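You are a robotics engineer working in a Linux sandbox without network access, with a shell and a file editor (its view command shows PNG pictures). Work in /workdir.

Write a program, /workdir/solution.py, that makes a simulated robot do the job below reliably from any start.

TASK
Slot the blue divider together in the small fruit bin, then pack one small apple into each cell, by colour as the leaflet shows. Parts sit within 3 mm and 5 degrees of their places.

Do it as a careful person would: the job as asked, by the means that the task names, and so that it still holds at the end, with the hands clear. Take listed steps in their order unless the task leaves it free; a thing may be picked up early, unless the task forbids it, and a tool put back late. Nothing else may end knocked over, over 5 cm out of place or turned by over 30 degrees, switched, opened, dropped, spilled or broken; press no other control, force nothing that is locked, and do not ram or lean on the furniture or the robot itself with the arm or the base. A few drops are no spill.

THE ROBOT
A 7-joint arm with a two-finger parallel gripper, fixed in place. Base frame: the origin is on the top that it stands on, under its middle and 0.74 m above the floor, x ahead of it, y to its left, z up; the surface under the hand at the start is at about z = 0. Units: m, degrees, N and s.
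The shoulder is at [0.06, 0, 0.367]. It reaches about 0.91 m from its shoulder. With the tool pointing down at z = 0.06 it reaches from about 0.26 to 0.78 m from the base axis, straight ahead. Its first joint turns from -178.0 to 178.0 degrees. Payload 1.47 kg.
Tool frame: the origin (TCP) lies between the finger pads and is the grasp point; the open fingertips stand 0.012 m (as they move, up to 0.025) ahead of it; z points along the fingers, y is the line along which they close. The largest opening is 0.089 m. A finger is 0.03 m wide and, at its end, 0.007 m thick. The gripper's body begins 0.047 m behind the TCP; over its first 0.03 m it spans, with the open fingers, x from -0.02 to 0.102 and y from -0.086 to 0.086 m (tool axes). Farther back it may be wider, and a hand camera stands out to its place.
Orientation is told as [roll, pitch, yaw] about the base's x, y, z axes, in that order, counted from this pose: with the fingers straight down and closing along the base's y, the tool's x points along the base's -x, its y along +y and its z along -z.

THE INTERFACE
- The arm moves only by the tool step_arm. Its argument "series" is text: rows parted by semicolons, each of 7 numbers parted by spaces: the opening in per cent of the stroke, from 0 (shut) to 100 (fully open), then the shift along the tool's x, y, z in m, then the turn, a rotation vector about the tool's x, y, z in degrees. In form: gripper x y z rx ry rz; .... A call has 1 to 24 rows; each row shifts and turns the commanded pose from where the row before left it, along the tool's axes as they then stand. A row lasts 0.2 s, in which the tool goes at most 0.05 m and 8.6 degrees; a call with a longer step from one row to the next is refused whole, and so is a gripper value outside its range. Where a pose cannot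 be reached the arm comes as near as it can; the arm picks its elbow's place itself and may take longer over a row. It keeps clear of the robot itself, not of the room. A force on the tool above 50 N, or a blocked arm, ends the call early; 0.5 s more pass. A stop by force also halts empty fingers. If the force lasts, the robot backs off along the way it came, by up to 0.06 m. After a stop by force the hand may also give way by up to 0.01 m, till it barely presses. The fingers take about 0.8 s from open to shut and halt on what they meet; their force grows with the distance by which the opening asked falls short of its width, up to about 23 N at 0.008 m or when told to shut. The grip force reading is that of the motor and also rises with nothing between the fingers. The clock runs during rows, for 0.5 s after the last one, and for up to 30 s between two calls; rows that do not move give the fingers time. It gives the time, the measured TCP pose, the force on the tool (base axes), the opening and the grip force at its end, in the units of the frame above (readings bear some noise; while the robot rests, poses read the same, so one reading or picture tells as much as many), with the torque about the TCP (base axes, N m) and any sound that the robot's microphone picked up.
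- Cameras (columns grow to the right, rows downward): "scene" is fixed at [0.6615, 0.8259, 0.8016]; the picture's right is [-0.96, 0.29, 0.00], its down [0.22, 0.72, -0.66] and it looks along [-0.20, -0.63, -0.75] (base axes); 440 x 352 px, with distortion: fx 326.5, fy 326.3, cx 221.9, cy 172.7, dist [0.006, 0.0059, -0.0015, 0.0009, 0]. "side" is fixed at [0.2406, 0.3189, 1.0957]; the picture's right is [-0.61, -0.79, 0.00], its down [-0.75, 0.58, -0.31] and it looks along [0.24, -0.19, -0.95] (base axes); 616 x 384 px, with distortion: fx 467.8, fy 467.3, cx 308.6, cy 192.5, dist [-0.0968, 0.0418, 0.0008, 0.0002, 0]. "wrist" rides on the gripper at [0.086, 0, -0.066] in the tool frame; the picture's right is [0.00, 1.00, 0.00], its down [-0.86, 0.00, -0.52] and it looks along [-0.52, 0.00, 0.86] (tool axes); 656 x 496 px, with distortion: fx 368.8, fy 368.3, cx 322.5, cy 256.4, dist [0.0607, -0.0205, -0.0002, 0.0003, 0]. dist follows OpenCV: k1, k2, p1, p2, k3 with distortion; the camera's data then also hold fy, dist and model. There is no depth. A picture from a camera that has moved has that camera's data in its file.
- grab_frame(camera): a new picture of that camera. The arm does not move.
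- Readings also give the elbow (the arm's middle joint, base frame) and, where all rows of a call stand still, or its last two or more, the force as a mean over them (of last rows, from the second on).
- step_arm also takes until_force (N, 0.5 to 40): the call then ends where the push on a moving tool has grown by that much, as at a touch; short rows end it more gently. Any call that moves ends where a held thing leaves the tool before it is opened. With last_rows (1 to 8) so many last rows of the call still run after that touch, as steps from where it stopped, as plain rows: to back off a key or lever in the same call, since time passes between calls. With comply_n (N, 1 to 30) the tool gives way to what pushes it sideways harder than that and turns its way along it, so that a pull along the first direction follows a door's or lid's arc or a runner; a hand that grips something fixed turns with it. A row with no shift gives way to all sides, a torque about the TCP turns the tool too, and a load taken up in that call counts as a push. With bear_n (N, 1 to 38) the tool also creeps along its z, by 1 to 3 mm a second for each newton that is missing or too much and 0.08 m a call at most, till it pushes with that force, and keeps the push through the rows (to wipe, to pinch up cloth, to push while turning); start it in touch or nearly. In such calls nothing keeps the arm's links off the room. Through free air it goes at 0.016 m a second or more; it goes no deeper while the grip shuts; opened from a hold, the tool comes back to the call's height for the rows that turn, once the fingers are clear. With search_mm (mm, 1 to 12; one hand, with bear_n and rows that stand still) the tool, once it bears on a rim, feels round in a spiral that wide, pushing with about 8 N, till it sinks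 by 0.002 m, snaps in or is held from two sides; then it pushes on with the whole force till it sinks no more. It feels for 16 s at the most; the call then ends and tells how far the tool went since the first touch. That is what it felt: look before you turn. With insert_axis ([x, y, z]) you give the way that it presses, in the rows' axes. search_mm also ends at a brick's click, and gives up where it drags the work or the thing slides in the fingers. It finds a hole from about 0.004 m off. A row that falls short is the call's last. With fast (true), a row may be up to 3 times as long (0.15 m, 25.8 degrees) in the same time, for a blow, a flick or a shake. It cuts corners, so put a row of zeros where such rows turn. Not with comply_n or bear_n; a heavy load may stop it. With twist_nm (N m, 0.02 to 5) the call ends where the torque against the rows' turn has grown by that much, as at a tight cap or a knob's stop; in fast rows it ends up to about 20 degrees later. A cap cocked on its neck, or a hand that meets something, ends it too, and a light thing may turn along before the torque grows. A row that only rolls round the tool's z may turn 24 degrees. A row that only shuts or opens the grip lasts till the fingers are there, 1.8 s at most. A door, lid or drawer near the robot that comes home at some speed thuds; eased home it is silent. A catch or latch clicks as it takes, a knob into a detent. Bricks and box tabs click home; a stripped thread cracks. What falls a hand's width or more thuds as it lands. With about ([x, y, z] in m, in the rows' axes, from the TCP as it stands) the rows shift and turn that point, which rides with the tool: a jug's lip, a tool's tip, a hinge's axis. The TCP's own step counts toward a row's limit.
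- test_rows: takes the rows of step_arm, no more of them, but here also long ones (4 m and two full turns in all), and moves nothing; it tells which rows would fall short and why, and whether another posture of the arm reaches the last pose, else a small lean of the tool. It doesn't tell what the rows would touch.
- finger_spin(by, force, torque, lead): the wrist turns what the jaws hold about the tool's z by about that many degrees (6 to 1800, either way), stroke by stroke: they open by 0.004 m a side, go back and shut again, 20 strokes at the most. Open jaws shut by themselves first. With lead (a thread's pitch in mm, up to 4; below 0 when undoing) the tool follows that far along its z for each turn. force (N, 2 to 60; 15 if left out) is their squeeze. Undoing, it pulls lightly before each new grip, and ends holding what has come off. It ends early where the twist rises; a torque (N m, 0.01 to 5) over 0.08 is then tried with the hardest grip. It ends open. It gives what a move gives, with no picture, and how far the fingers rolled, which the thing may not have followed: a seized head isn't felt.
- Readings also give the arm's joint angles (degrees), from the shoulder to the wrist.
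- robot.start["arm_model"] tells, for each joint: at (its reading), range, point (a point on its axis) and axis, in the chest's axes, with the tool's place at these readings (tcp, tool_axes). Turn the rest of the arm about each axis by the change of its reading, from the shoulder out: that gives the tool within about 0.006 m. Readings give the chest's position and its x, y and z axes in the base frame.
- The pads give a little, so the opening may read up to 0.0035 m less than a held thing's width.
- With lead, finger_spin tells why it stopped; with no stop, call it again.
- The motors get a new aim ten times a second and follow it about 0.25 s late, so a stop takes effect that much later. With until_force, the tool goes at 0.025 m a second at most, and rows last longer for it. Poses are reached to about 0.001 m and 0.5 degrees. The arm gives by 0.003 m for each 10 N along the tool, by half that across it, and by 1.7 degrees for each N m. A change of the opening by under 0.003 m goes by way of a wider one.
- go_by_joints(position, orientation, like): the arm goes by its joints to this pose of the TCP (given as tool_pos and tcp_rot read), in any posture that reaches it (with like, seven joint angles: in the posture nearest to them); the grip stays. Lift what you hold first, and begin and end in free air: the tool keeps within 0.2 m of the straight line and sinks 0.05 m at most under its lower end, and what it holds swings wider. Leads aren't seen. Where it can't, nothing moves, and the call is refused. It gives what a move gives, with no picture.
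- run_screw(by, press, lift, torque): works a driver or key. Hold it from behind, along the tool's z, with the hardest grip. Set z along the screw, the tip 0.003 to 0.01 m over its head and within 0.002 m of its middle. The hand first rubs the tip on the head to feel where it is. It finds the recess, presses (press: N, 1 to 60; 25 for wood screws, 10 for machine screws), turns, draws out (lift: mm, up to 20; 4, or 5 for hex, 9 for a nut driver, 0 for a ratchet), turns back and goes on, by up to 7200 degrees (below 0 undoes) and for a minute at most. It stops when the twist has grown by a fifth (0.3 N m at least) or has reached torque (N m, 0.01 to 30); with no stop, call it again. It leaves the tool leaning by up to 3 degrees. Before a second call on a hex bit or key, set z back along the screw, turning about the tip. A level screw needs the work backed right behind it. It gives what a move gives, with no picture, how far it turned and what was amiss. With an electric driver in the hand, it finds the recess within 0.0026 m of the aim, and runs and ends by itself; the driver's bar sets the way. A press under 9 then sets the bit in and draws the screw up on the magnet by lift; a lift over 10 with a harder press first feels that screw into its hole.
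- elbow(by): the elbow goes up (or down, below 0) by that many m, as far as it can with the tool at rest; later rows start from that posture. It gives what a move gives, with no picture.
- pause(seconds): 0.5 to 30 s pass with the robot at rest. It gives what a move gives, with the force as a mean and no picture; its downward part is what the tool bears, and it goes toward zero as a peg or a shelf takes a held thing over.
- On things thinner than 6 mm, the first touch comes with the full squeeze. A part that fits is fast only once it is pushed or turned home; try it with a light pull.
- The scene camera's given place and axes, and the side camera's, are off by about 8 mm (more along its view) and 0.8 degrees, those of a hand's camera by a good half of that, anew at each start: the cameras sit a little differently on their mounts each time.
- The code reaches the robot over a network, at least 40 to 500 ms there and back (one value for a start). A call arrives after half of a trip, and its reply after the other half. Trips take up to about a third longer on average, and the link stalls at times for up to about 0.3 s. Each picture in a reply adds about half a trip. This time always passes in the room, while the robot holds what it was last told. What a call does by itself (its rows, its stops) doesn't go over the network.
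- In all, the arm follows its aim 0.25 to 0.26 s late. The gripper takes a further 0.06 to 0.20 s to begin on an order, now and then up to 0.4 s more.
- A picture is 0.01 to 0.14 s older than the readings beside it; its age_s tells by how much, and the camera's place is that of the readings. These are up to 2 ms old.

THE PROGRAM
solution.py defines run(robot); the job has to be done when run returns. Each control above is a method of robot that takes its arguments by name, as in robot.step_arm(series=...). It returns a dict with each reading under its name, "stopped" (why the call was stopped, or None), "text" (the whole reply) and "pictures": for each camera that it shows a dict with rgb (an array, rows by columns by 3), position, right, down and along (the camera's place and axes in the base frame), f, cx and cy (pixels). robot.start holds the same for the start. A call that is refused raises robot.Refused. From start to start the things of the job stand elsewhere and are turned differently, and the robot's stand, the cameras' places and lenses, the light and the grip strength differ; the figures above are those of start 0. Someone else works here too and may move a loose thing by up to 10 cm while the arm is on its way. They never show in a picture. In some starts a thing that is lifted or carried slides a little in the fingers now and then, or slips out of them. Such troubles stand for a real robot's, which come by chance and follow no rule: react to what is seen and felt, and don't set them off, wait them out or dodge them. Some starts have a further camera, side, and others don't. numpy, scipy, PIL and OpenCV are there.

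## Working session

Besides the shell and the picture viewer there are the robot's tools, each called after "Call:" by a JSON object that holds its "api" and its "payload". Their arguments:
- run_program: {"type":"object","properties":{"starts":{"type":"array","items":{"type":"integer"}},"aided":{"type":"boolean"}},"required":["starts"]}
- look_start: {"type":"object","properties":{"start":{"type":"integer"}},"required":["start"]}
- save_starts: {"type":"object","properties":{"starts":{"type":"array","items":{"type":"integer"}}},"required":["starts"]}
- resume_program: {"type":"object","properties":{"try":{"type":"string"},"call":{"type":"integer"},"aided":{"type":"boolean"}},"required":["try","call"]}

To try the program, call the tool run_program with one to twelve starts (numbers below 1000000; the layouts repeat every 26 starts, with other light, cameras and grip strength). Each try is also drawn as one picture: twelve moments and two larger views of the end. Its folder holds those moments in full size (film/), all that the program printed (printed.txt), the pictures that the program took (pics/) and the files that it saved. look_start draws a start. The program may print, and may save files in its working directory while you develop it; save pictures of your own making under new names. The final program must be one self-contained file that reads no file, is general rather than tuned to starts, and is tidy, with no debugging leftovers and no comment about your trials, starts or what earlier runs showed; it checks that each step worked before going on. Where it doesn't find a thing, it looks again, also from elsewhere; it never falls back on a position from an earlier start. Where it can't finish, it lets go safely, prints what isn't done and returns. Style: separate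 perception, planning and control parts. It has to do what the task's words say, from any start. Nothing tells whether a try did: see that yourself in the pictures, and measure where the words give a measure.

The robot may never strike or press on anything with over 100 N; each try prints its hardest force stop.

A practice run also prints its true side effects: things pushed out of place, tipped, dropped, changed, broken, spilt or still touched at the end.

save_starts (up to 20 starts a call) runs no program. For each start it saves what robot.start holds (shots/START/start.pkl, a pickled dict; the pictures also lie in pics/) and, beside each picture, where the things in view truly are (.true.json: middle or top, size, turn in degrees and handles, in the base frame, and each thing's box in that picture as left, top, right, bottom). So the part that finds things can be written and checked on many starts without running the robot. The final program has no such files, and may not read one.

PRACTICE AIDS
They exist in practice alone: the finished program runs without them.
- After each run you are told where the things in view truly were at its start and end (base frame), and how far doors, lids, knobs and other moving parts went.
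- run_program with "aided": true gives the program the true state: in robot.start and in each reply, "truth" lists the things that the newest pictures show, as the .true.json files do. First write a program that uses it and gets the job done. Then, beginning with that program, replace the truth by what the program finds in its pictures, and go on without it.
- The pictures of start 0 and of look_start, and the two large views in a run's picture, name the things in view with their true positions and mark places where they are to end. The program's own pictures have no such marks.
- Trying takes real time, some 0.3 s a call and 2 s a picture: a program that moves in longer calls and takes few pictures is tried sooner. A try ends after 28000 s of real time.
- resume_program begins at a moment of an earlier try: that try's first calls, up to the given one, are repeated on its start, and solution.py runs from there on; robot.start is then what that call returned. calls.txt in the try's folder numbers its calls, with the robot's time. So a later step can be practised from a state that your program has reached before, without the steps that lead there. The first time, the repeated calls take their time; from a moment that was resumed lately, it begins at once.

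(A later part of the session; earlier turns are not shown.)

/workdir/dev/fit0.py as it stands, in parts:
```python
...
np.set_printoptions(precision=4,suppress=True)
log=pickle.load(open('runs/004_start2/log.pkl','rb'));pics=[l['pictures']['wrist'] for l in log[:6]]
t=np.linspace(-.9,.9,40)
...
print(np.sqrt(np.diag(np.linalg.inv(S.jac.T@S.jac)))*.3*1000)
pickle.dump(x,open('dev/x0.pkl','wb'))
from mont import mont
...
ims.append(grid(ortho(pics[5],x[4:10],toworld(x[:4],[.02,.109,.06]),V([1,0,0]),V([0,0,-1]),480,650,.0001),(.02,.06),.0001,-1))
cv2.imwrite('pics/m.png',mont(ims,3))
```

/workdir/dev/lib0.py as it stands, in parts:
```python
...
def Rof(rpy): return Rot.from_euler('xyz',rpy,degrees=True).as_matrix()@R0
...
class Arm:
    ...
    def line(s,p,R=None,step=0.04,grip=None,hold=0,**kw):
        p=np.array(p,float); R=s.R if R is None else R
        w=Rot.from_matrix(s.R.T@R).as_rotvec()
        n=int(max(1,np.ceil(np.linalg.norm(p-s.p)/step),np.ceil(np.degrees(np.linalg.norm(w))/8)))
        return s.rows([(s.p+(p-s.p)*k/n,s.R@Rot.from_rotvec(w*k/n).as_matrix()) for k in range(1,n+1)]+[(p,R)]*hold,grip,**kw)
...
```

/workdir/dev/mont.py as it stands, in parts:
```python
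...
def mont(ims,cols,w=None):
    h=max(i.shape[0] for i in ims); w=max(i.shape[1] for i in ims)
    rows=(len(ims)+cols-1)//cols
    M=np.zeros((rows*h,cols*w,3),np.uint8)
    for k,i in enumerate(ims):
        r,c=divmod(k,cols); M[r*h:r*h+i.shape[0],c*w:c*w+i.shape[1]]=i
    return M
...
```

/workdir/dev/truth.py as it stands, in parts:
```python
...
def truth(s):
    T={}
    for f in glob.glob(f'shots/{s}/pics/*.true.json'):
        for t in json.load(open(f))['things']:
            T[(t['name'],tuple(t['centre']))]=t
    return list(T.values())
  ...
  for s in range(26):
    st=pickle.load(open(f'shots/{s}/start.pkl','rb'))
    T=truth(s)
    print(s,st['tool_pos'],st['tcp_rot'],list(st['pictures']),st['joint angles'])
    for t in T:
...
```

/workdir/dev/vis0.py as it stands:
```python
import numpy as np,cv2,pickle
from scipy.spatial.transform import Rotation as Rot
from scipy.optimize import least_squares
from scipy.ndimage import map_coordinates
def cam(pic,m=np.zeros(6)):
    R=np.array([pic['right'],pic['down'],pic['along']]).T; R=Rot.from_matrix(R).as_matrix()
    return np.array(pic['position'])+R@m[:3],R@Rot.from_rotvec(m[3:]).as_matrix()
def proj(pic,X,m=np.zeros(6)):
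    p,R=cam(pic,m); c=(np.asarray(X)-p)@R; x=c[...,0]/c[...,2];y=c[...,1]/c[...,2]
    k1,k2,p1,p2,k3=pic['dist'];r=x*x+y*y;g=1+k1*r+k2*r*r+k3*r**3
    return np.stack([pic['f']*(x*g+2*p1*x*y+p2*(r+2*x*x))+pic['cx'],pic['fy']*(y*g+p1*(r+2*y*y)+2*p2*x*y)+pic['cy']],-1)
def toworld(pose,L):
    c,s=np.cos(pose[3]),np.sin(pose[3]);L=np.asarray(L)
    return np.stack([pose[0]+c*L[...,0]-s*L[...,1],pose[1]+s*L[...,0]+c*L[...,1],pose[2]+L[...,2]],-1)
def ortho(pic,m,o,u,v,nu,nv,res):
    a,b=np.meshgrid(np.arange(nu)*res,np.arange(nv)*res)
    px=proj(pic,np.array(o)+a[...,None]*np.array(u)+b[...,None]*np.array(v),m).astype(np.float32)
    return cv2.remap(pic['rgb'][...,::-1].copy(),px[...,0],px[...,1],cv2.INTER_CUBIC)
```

Call:
{"api": "run_program", "payload": {"starts": [0,26,52], "aided": true}}

```text
start 0: the program ran to its end; ended at 24 s after 19 calls; force stops 0; side effects: long strip is still touched; picture: runs/007_start0/film.png
truly, at the start (base frame, m): small fruit bin middle [0.56, 0.144, 0.028], turned -45.0 degrees; long divider strip middle [0.739, 0.461, 0.03], turned -53.0 degrees; short divider strip middle [0.696, 0.428, 0.03], turned -53.0 degrees; long divider strip middle [0.653, 0.395, 0.03], turned -53.0 degrees; short divider strip middle [0.61, 0.363, 0.03], turned -53.0 degrees; small apple middle [0.25, -0.051, 0.03], turned 71.0 degrees; small apple middle [0.226, -0.128, 0.029], turned 138.0 degrees; small apple middle [0.201, -0.203, 0.029], turned -155.0 degrees; small apple middle [0.327, -0.076, 0.029], turned -88.0 degrees; small apple middle [0.301, -0.152, 0.03], turned -21.0 degrees; small apple middle [0.275, -0.229, 0.029], turned 46.0 degrees; small apple middle [0.402, -0.103, 0.03], turned 113.0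 degrees; small apple middle [0.378, -0.179, 0.029], turned -180.0 degrees; small apple middle [0.352, -0.254, 0.03], turned -113.0 degrees; apple tray middle [0.301, -0.153, 0.007], turned -109.0 degrees; packing leaflet middle [0.696, -0.165, 0.133], turned -137.0 degrees
truly, at the end (base frame, m): small fruit bin middle [0.56, 0.144, 0.028], turned -45.0 degrees; long divider strip middle [0.742, 0.464, 0.066], turned -53.0 degrees; short divider strip middle [0.709, 0.439, 0.03], turned -53.0 degrees; long divider strip middle [0.666, 0.406, 0.03], turned -53.0 degrees; short divider strip middle [0.623, 0.374, 0.03], turned -53.0 degrees; small apple middle [0.25, -0.051, 0.03], turned 71.0 degrees; small apple middle [0.226, -0.128, 0.029], turned 138.0 degrees; small apple middle [0.201, -0.203, 0.029], turned -155.0 degrees; small apple middle [0.327, -0.076, 0.029], turned -88.0 degrees; small apple middle [0.301, -0.152, 0.03], turned -21.0 degrees; small apple middle [0.275, -0.229, 0.029], turned 46.0 degrees; small apple middle [0.402, -0.103, 0.03], turned 113.0 degrees; small apple middle [0.378, -0.179, 0.029], turned -180.0 degrees; small apple middle [0.352, -0.254, 0.03], turned -113.0 degrees; strip rack middle [0.686, 0.421, 0.012], turned -143.0 degrees
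0.009 [33.0, 79.6, 2.1, 43.6, 0.1, 29.1, -94.2]
[0.7, -0.3, 0.1] 0.0049 [('long ', [0.739, 0.461, 0.03], 12), ('long ', [0.657, 0.399, 0.03], 10), ('strip', [0.677, 0.414, 0.012], 0)]
[-1.0, -0.5, -2.0] 0.0049 [('long ', [0.739, 0.462, 0.037], 15), ('long ', [0.658, 0.4, 0.032], 8), ('strip', [0.678, 0.415, 0.015], 2)]
[-0.5, -0.1, -2.4] 0.0041 [('long ', [0.741, 0.462, 0.044], 19), ('long ', [0.66, 0.401, 0.035], 6), ('strip', [0.68, 0.416, 0.019], 4)]
[-1.1, 1.0, -2.5] 0.0035 [('long ', [0.742, 0.462, 0.051], 22), ('long ', [0.657, 0.399, 0.038], 17), ('strip', [0.683, 0.418, 0.023], 6)]
[-1.0, -0.5, -1.0] 0.0028 [('long ', [0.743, 0.464, 0.059], 27), ('long ', [0.666, 0.406, 0.03], 8), ('strip', [0.686, 0.421, 0.012], 0)]
[0.4, -0.1, -0.6] 0.0028 [('long ', [0.742, 0.464, 0.066], 27), ('long ', [0.666, 0.406, 0.03], 10), ('strip', [0.686, 0.421, 0.012], 0)]

start 26: the program ran to its end; ended at 18 s after 19 calls; force stops 0; side effects: long strip is still touched; picture: runs/007_start26/film.png
truly, at the start (base frame, m): small fruit bin middle [0.56, 0.144, 0.028], turned -45.0 degrees; long divider strip middle [0.739, 0.461, 0.03], turned -53.0 degrees; short divider strip middle [0.696, 0.428, 0.03], turned -53.0 degrees; long divider strip middle [0.653, 0.395, 0.03], turned -53.0 degrees; short divider strip middle [0.61, 0.363, 0.03], turned -53.0 degrees; small apple middle [0.25, -0.051, 0.03], turned 71.0 degrees; small apple middle [0.226, -0.128, 0.029], turned 138.0 degrees; small apple middle [0.201, -0.203, 0.029], turned -155.0 degrees; small apple middle [0.327, -0.076, 0.029], turned -88.0 degrees; small apple middle [0.301, -0.152, 0.03], turned -21.0 degrees; small apple middle [0.275, -0.229, 0.029], turned 46.0 degrees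; small apple middle [0.402, -0.103, 0.03], turned 113.0 degrees; small apple middle [0.378, -0.179, 0.029], turned -180.0 degrees; small apple middle [0.352, -0.254, 0.03], turned -113.0 degrees
truly, at the end (base frame, m): small fruit bin middle [0.56, 0.144, 0.028], turned -45.0 degrees; long divider strip middle [0.741, 0.463, 0.067], turned -53.0 degrees; short divider strip middle [0.71, 0.439, 0.03], turned -53.0 degrees; long divider strip middle [0.666, 0.407, 0.03], turned -53.0 degrees; short divider strip middle [0.623, 0.374, 0.03], turned -53.0 degrees; small apple middle [0.25, -0.051, 0.03], turned 71.0 degrees; small apple middle [0.226, -0.128, 0.029], turned 138.0 degrees; small apple middle [0.201, -0.203, 0.029], turned -155.0 degrees; small apple middle [0.327, -0.076, 0.029], turned -88.0 degrees; small apple middle [0.301, -0.152, 0.03], turned -21.0 degrees; small apple middle [0.275, -0.229, 0.029], turned 46.0 degrees; small apple middle [0.402, -0.103, 0.03], turned 113.0 degrees; small apple middle [0.378, -0.179, 0.029], turned -180.0 degrees; small apple middle [0.352, -0.254, 0.03], turned -113.0 degrees; strip rack middle [0.686, 0.421, 0.012], turned -143.0 degrees
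0.014 [33.1, 80.9, 1.9, 42.1, -0.5, 29.3, -93.5]
[-1.5, 0.1, 1.1] 0.0057 [('long ', [0.739, 0.461, 0.03], 15), ('long ', [0.656, 0.398, 0.03], 0), ('strip', [0.677, 0.414, 0.012], 0)]
[-1.2, -0.4, -0.9] 0.0049 [('long ', [0.74, 0.461, 0.037], 18), ('long ', [0.657, 0.399, 0.033], 2), ('strip', [0.679, 0.415, 0.016], 2)]
[0.7, -1.0, -0.5] 0.0042 [('long ', [0.74, 0.462, 0.045], 22), ('long ', [0.657, 0.399, 0.036], 8), ('strip', [0.681, 0.417, 0.02], 5)]
[-0.2, 0.9, -0.5] 0.0031 [('long ', [0.741, 0.462, 0.052], 25), ('long ', [0.658, 0.4, 0.038], 11), ('strip', [0.682, 0.418, 0.023], 7)]
[1.0, -0.1, -2.0] 0.0031 [('long ', [0.741, 0.463, 0.059], 26), ('long ', [0.658, 0.401, 0.04], 13), ('strip', [0.683, 0.419, 0.027], 9)]
[0.2, -0.3, -0.6] 0.0029 [('long ', [0.741, 0.463, 0.067], 27), ('long ', [0.666, 0.407, 0.03], 10), ('strip', [0.686, 0.421, 0.012], 0)]

start 52: the program ran to its end; ended at 27 s after 19 calls; force stops 0; side effects: long strip is still touched; picture: runs/007_start52/film.png
truly, at the start (base frame, m): small fruit bin middle [0.56, 0.144, 0.028], turned -45.0 degrees; long divider strip middle [0.739, 0.461, 0.03], turned -53.0 degrees; short divider strip middle [0.696, 0.428, 0.03], turned -53.0 degrees; long divider strip middle [0.653, 0.395, 0.03], turned -53.0 degrees; short divider strip middle [0.61, 0.363, 0.03], turned -53.0 degrees; small apple middle [0.25, -0.051, 0.03], turned 71.0 degrees; small apple middle [0.226, -0.128, 0.029], turned 138.0 degrees; small apple middle [0.201, -0.203, 0.029], turned -155.0 degrees; small apple middle [0.327, -0.076, 0.029], turned -88.0 degrees; small apple middle [0.301, -0.152, 0.03], turned -21.0 degrees; small apple middle [0.275, -0.229, 0.029], turned 46.0 degrees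; small apple middle [0.402, -0.103, 0.03], turned 113.0 degrees; small apple middle [0.378, -0.179, 0.029], turned -180.0 degrees; small apple middle [0.352, -0.254, 0.03], turned -113.0 degrees; packing leaflet middle [0.696, -0.165, 0.133], turned -137.0 degrees; apple tray middle [0.301, -0.153, 0.007], turned -109.0 degrees
truly, at the end (base frame, m): small fruit bin middle [0.56, 0.144, 0.028], turned -45.0 degrees; long divider strip middle [0.739, 0.461, 0.066], turned -53.0 degrees; short divider strip middle [0.705, 0.436, 0.03], turned -53.0 degrees; long divider strip middle [0.66, 0.402, 0.03], turned -53.0 degrees; short divider strip middle [0.619, 0.371, 0.03], turned -53.0 degrees; small apple middle [0.25, -0.051, 0.03], turned 71.0 degrees; small apple middle [0.226, -0.128, 0.029], turned 138.0 degrees; small apple middle [0.201, -0.203, 0.029], turned -155.0 degrees; small apple middle [0.327, -0.076, 0.029], turned -88.0 degrees; small apple middle [0.301, -0.152, 0.03], turned -21.0 degrees; small apple middle [0.275, -0.229, 0.029], turned 46.0 degrees; small apple middle [0.402, -0.103, 0.03], turned 113.0 degrees; small apple middle [0.378, -0.179, 0.029], turned -180.0 degrees; small apple middle [0.352, -0.254, 0.03], turned -113.0 degrees; strip rack middle [0.681, 0.418, 0.012], turned -143.0 degrees
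0.02 [33.0, 81.6, 2.0, 41.9, -0.2, 28.5, -93.9]
[-1.5, -0.9, -0.1] 0.0062 [('long ', [0.737, 0.46, 0.031], 17), ('long ', [0.654, 0.397, 0.03], 0), ('strip', [0.676, 0.414, 0.012], 0)]
[-0.7, -0.1, 0.6] 0.0046 [('long ', [0.738, 0.461, 0.037], 22), ('long ', [0.656, 0.399, 0.032], 2), ('strip', [0.678, 0.416, 0.015], 2)]
[-0.7, 0.0, -1.9] 0.0031 [('long ', [0.739, 0.461, 0.045], 27), ('long ', [0.657, 0.4, 0.035], 4), ('strip', [0.681, 0.417, 0.019], 4)]
[0.7, 0.0, -0.3] 0.0028 [('long ', [0.739, 0.461, 0.052], 28), ('long ', [0.66, 0.402, 0.03], 0), ('strip', [0.681, 0.418, 0.012], 0)]
[0.0, -0.3, -1.0] 0.0028 [('long ', [0.739, 0.461, 0.059], 28), ('long ', [0.66, 0.402, 0.03], 0), ('strip', [0.681, 0.418, 0.012], 0)]
[0.0, -0.1, 0.3] 0.0028 [('long ', [0.739, 0.461, 0.066], 28), ('long ', [0.66, 0.402, 0.03], 0), ('strip', [0.681, 0.418, 0.012], 0)]
```

```bash
cd /workdir; cat > dev/meas.py <<'E'
import sys;sys.path.insert(0,'dev')
from vis0 import *;from mont import mont
from lib0 import Rof
log=pickle.load(open('runs/004_start2/log.pkl','rb'));x=pickle.load(open('dev/x0.pkl','rb'));m=x[4:10]
def grid(im,o,res,sg,st):
    for k in range(-2000,2000,st):
        a=int(round((k/1000-o[0])/res));b=int(round((k/1000-o[1])/res*sg))
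        if 0<=a<im.shape[1]:cv2.line(im,(a,0),(a,10),(255,0,255));cv2.putText(im,str(k),(a-8,22),0,.35,(255,0,255))
        if 0<=b<im.shape[0]:cv2.line(im,(0,b),(10,b),(255,0,255));cv2.putText(im,str(k),(12,b+3),0,.35,(255,0,255))
    return im
pic=log[9]['pictures']['wrist'];R=Rof([0.1,15.1,-148.8]);p=np.array([0.3634,0.1594,0.3148])
im=ortho(pic,m,p+R@[.015,-.04,-.05],R[:,1],R[:,2],400,400,.0002);im=(255*(im/255)**.5).astype(np.uint8)
ims=[grid(im,(-.04,-.05),.0002,1,10)]
pic=log[8]['pictures']['wrist'];R=Rof([0.0,15.2,-148.8]);p=np.array([0.3638,0.1583,0.2145])
im=ortho(pic,m,p+R@[.015,.01,-.05],R[:,1],R[:,2],400,400,.0002);im=(255*(im/255)**.5).astype(np.uint8)
ims.append(grid(im,(.01,-.05),.0002,1,10))
for s in (2,23):
  pic=pickle.load(open(f'shots/{s}/start.pkl','rb'))['pictures']['side']
  ims.append(grid(ortho(pic,np.zeros(6),[-.3,.3,.1],[1,0,0],[0,-1,0],400,400,.0015),(-.3,.3),.0015,-1,100))
for s in (0,5):
  pic=pickle.load(open(f'shots/{s}/start.pkl','rb'))['pictures']['scene']
  ims.append(grid(ortho(pic,np.zeros(6),[-.3,.3,.1],[1,0,0],[0,-1,0],400,400,.0015),(-.3,.3),.0015,-1,100))
pic=log[7]['pictures']['wrist'];u=np.array([np.cos(np.radians(31)),np.sin(np.radians(31)),0]);n=np.array([-u[1],u[0],0])
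ims.append(grid(ortho(pic,m,np.array([.394,.082,.06])-.0015*n+.035*u,u,[0,0,-1],400,400,.000225),(.035,.06),.000225,-1,10))
ims.append(grid(ortho(pic,m,np.array([.367,.129,.06])-.0015*n+.038*u,u,[0,0,-1],400,400,.00025),(.038,.06),.00025,-1,10))
cv2.imwrite('pics/m.png',mont(ims,4))
E
python3 dev/meas.py
```

```text
(no output)
```

View /workdir/pics/m.png

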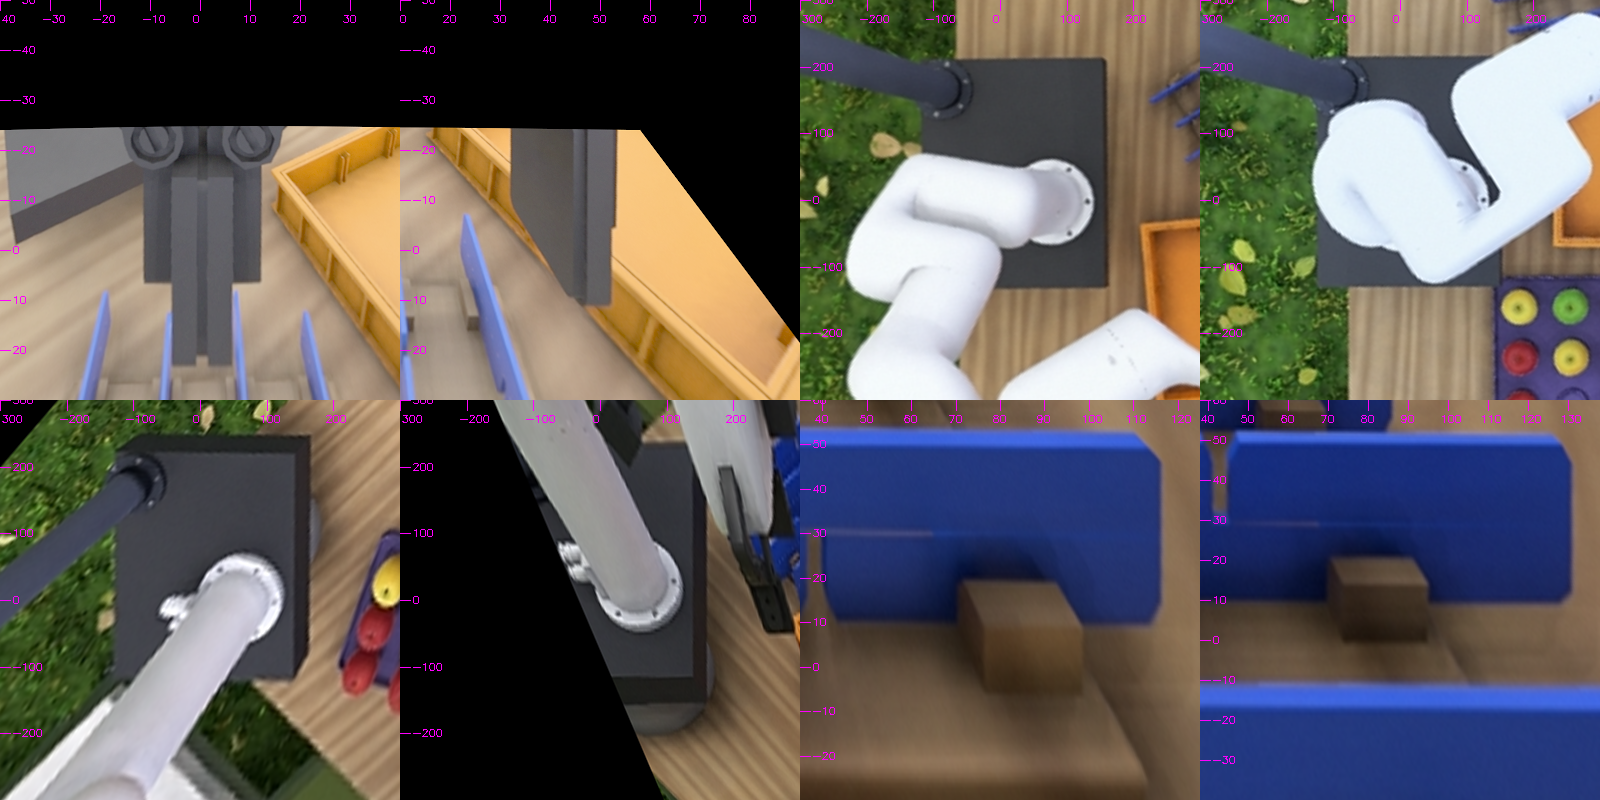

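Call:
{"api": "save_starts", "payload": {"starts": [1000,1001,1002,1003,1004,1005,1006,1007,1008,1009,1010,1011,1012,1013,1014,1015,1016,1017,1018,1019]}}

```text
shots/1000: start.pkl, pics/000_scene.true.json, pics/000_wrist.true.json, pics/000_side.true.json
shots/1001: start.pkl, pics/000_scene.true.json, pics/000_wrist.true.json, pics/000_side.true.json
shots/1002: start.pkl, pics/000_scene.true.json, pics/000_wrist.true.json, pics/000_side.true.json
shots/1003: start.pkl, pics/000_scene.true.json, pics/000_wrist.true.json, pics/000_side.true.json
shots/1004: start.pkl, pics/000_scene.true.json, pics/000_wrist.true.json, pics/000_side.true.json
shots/1005: start.pkl, pics/000_scene.true.json, pics/000_wrist.true.json, pics/000_side.true.json
shots/1006: start.pkl, pics/000_scene.true.json, pics/000_wrist.true.json, pics/000_side.true.json
shots/1007: start.pkl, pics/000_scene.true.json, pics/000_wrist.true.json, pics/000_side.true.json
shots/1008: start.pkl, pics/000_scene.true.json, pics/000_wrist.true.json, pics/000_side.true.json
shots/1009: start.pkl, pics/000_scene.true.json, pics/000_wrist.true.json, pics/000_side.true.json
shots/1010: start.pkl, pics/000_scene.true.json, pics/000_wrist.true.json, pics/000_side.true.json
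shots/1011: start.pkl, pics/000_scene.true.json, pics/000_wrist.true.json, pics/000_side.true.json
shots/1012: start.pkl, pics/000_scene.true.json, pics/000_wrist.true.json, pics/000_side.true.json
shots/1013: start.pkl, pics/000_scene.true.json, pics/000_wrist.true.json, pics/000_side.true.json
shots/1014: start.pkl, pics/000_scene.true.json, pics/000_wrist.true.json, pics/000_side.true.json
shots/1015: start.pkl, pics/000_scene.true.json, pics/000_wrist.true.json, pics/000_side.true.json
shots/1016: start.pkl, pics/000_scene.true.json, pics/000_wrist.true.json, pics/000_side.true.json
shots/1017: start.pkl, pics/000_scene.true.json, pics/000_wrist.true.json, pics/000_side.true.json
shots/1018: start.pkl, pics/000_scene.true.json, pics/000_wrist.true.json, pics/000_side.true.json
shots/1019: start.pkl, pics/000_scene.true.json, pics/000_wrist.true.json, pics/000_side.true.json
```

```bash
cd /workdir; cat > dev/meas2.py <<'E'
import sys,glob,os;sys.path.insert(0,'dev')
from vis0 import *;from mont import mont;from truth import truth
ims=[]
for s in sorted(map(int,os.listdir('shots'))):
    L=[t for t in truth(s) if 'leaflet' in t['name']]
    st=pickle.load(open(f'shots/{s}/start.pkl','rb'))
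    if 'side' not in st['pictures']: print('no side',s)
    if not L:continue
    L=L[0];pose=[*L['centre'][:2],0,np.radians(L['yaw'])]
    V=lambda v:toworld([0,0,0,pose[3]],v);a=np.radians(27)
    up=np.array([0,np.sin(a),np.cos(a)])
    ims.append(ortho(st['pictures']['scene'],np.zeros(6),toworld(pose,np.array([-.25,-.0965,0])+up*.33),V([1,0,0]),V(-up),250,180,.002))
cv2.imwrite('pics/m.png',mont(ims,7))
E
python3 dev/meas2.py
```

```text
(no output)
```

View /workdir/pics/m.png

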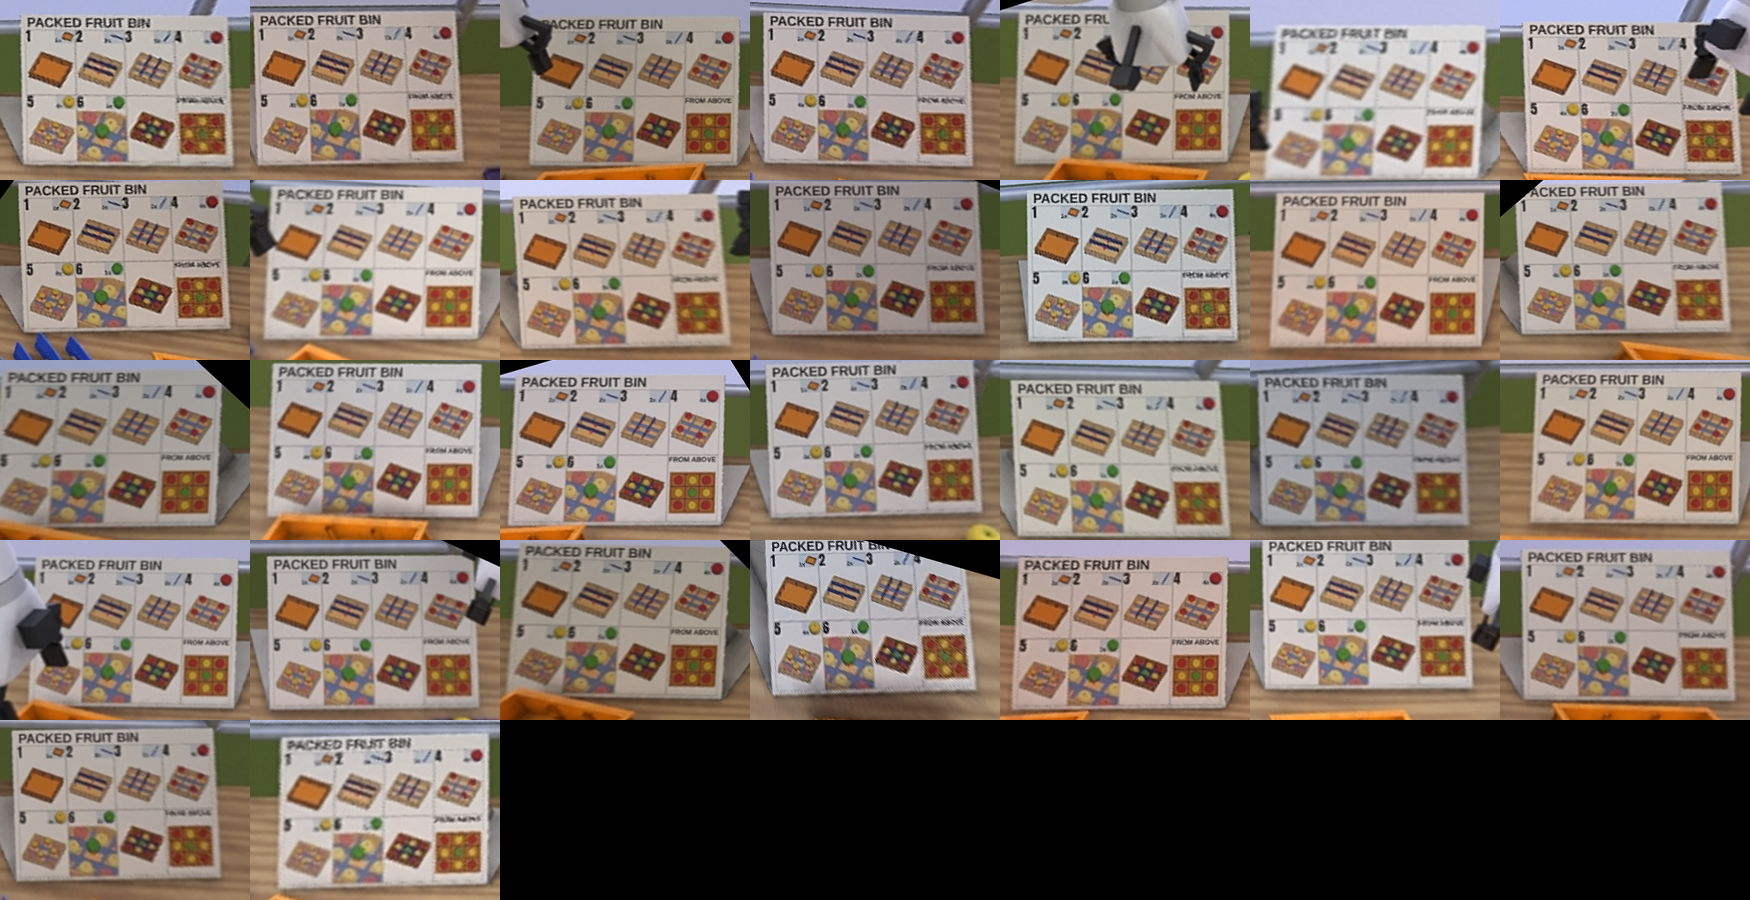

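```bash
cd /workdir; cat > dev/col.py <<'E'
import sys,os,json;sys.path.insert(0,'dev')
from vis0 import *
import matplotlib
E
python3 -c "import matplotlib" 2>&1 | tail -1; cat > dev/col.py <<'E'
import sys,os,json;sys.path.insert(0,'dev')
from vis0 import *
from collections import defaultdict
D=defaultdict(list)
for s in sorted(map(int,os.listdir('shots'))):
    st=pickle.load(open(f'shots/{s}/start.pkl','rb'))
    for c in ('scene','side','wrist'):
        im=st['pictures'][c]['rgb'].astype(float)+1
        for t in json.load(open(f'shots/{s}/pics/000_{c}.true.json'))['things']:
            l,tp,r,b=t['box'];n=t['name']
            if l<0 or tp<0 or r>=im.shape[1] or b>=im.shape[0]:continue
            f=.25 if n=='small apple' else .35 if 'bin' in n else 0
            P=im[int(tp+f*(b-tp)):int(b-f*(b-tp))+1,int(l+f*(r-l)):int(r-f*(r-l))+1].reshape(-1,3)
            if n=='small apple': n={.049:'red',.052:'yellow',.05:'green'}.get(t['size'][2],'?')
            elif 'divider' in n: n='blue';P=P[P[:,2]>1.6*P[:,0]]
            elif 'tray' in n: P=P[(P[:,2]>1.25*P[:,1])&(P[:,2]>P[:,0])]
            elif 'rack' in n: P=P[P[:,0]>1.1*P[:,2]];n='wood'
            elif 'leaflet' in n: continue
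            if len(P)<10:continue
            m=np.median(P,0)
            if m.max()/m.min()<1.3:continue
            D[n].append(m)
for n,v in D.items():
    v=np.array(v);r,g,b=v.T;q=[0,2,50,98,100]
    print(n,len(v),'g/r',np.percentile(g/r,q).round(2),'b/g',np.percentile(b/g,q).round(2),'b/r',np.percentile(b/r,q).round(2),'max',np.percentile(v.max(1),q).round())
E
python3 dev/col.py
```

```text
ModuleNotFoundError: No module named 'matplotlib'Traceback (most recent call last):
  File "/workdir/dev/col.py", line 10, in <module>
    l,tp,r,b=t['box'];n=t['name']
             ~^^^^^^^
KeyError: 'box'
```

```bash
cd /workdir; sed -i "s/            l,tp,r,b=t\['box'\]/            if 'box' not in t: continue\n            l,tp,r,b=t['box']/" dev/col.py; python3 dev/col.py
```

```text
small fruit bin 91 g/r [0.56 0.57 0.62 0.7  0.75] b/g [0.34 0.36 0.42 0.53 0.6 ] b/r [0.2  0.21 0.25 0.37 0.41] max [160. 174. 231. 256. 256.]
blue 420 g/r [0.94 1.01 1.29 2.09 2.32] b/g [1.59 1.67 2.46 2.99 3.08] b/r [1.67 1.75 3.22 6.21 6.74] max [ 84.  92. 133. 176. 183.]
yellow 435 g/r [0.77 0.8  0.88 0.96 1.  ] b/g [0.31 0.33 0.39 0.45 0.83] b/r [0.24 0.27 0.34 0.42 0.67] max [ 43. 144. 196. 248. 256.]
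red 421 g/r [0.23 0.26 0.34 0.4  0.64] b/g [0.78 0.82 1.02 1.19 1.29] b/r [0.26 0.28 0.34 0.4  0.61] max [ 78. 104. 149. 198. 209.]
green 111 g/r [1.25 1.31 1.43 1.58 1.64] b/g [0.31 0.33 0.37 0.41 0.42] b/r [0.44 0.45 0.53 0.61 0.62] max [106. 111. 147. 193. 205.]
apple tray 50 g/r [0.78 0.78 0.83 0.89 0.92] b/g [1.56 1.57 1.64 1.75 1.75] b/r [1.22 1.23 1.37 1.51 1.58] max [ 68.  69.  92. 115. 120.]
wood 27 g/r [0.47 0.54 0.79 0.85 0.86] b/g [0.3  0.44 0.81 0.87 0.88] b/r [0.14 0.25 0.63 0.73 0.73] max [ 75.  83. 120. 158. 160.]
```

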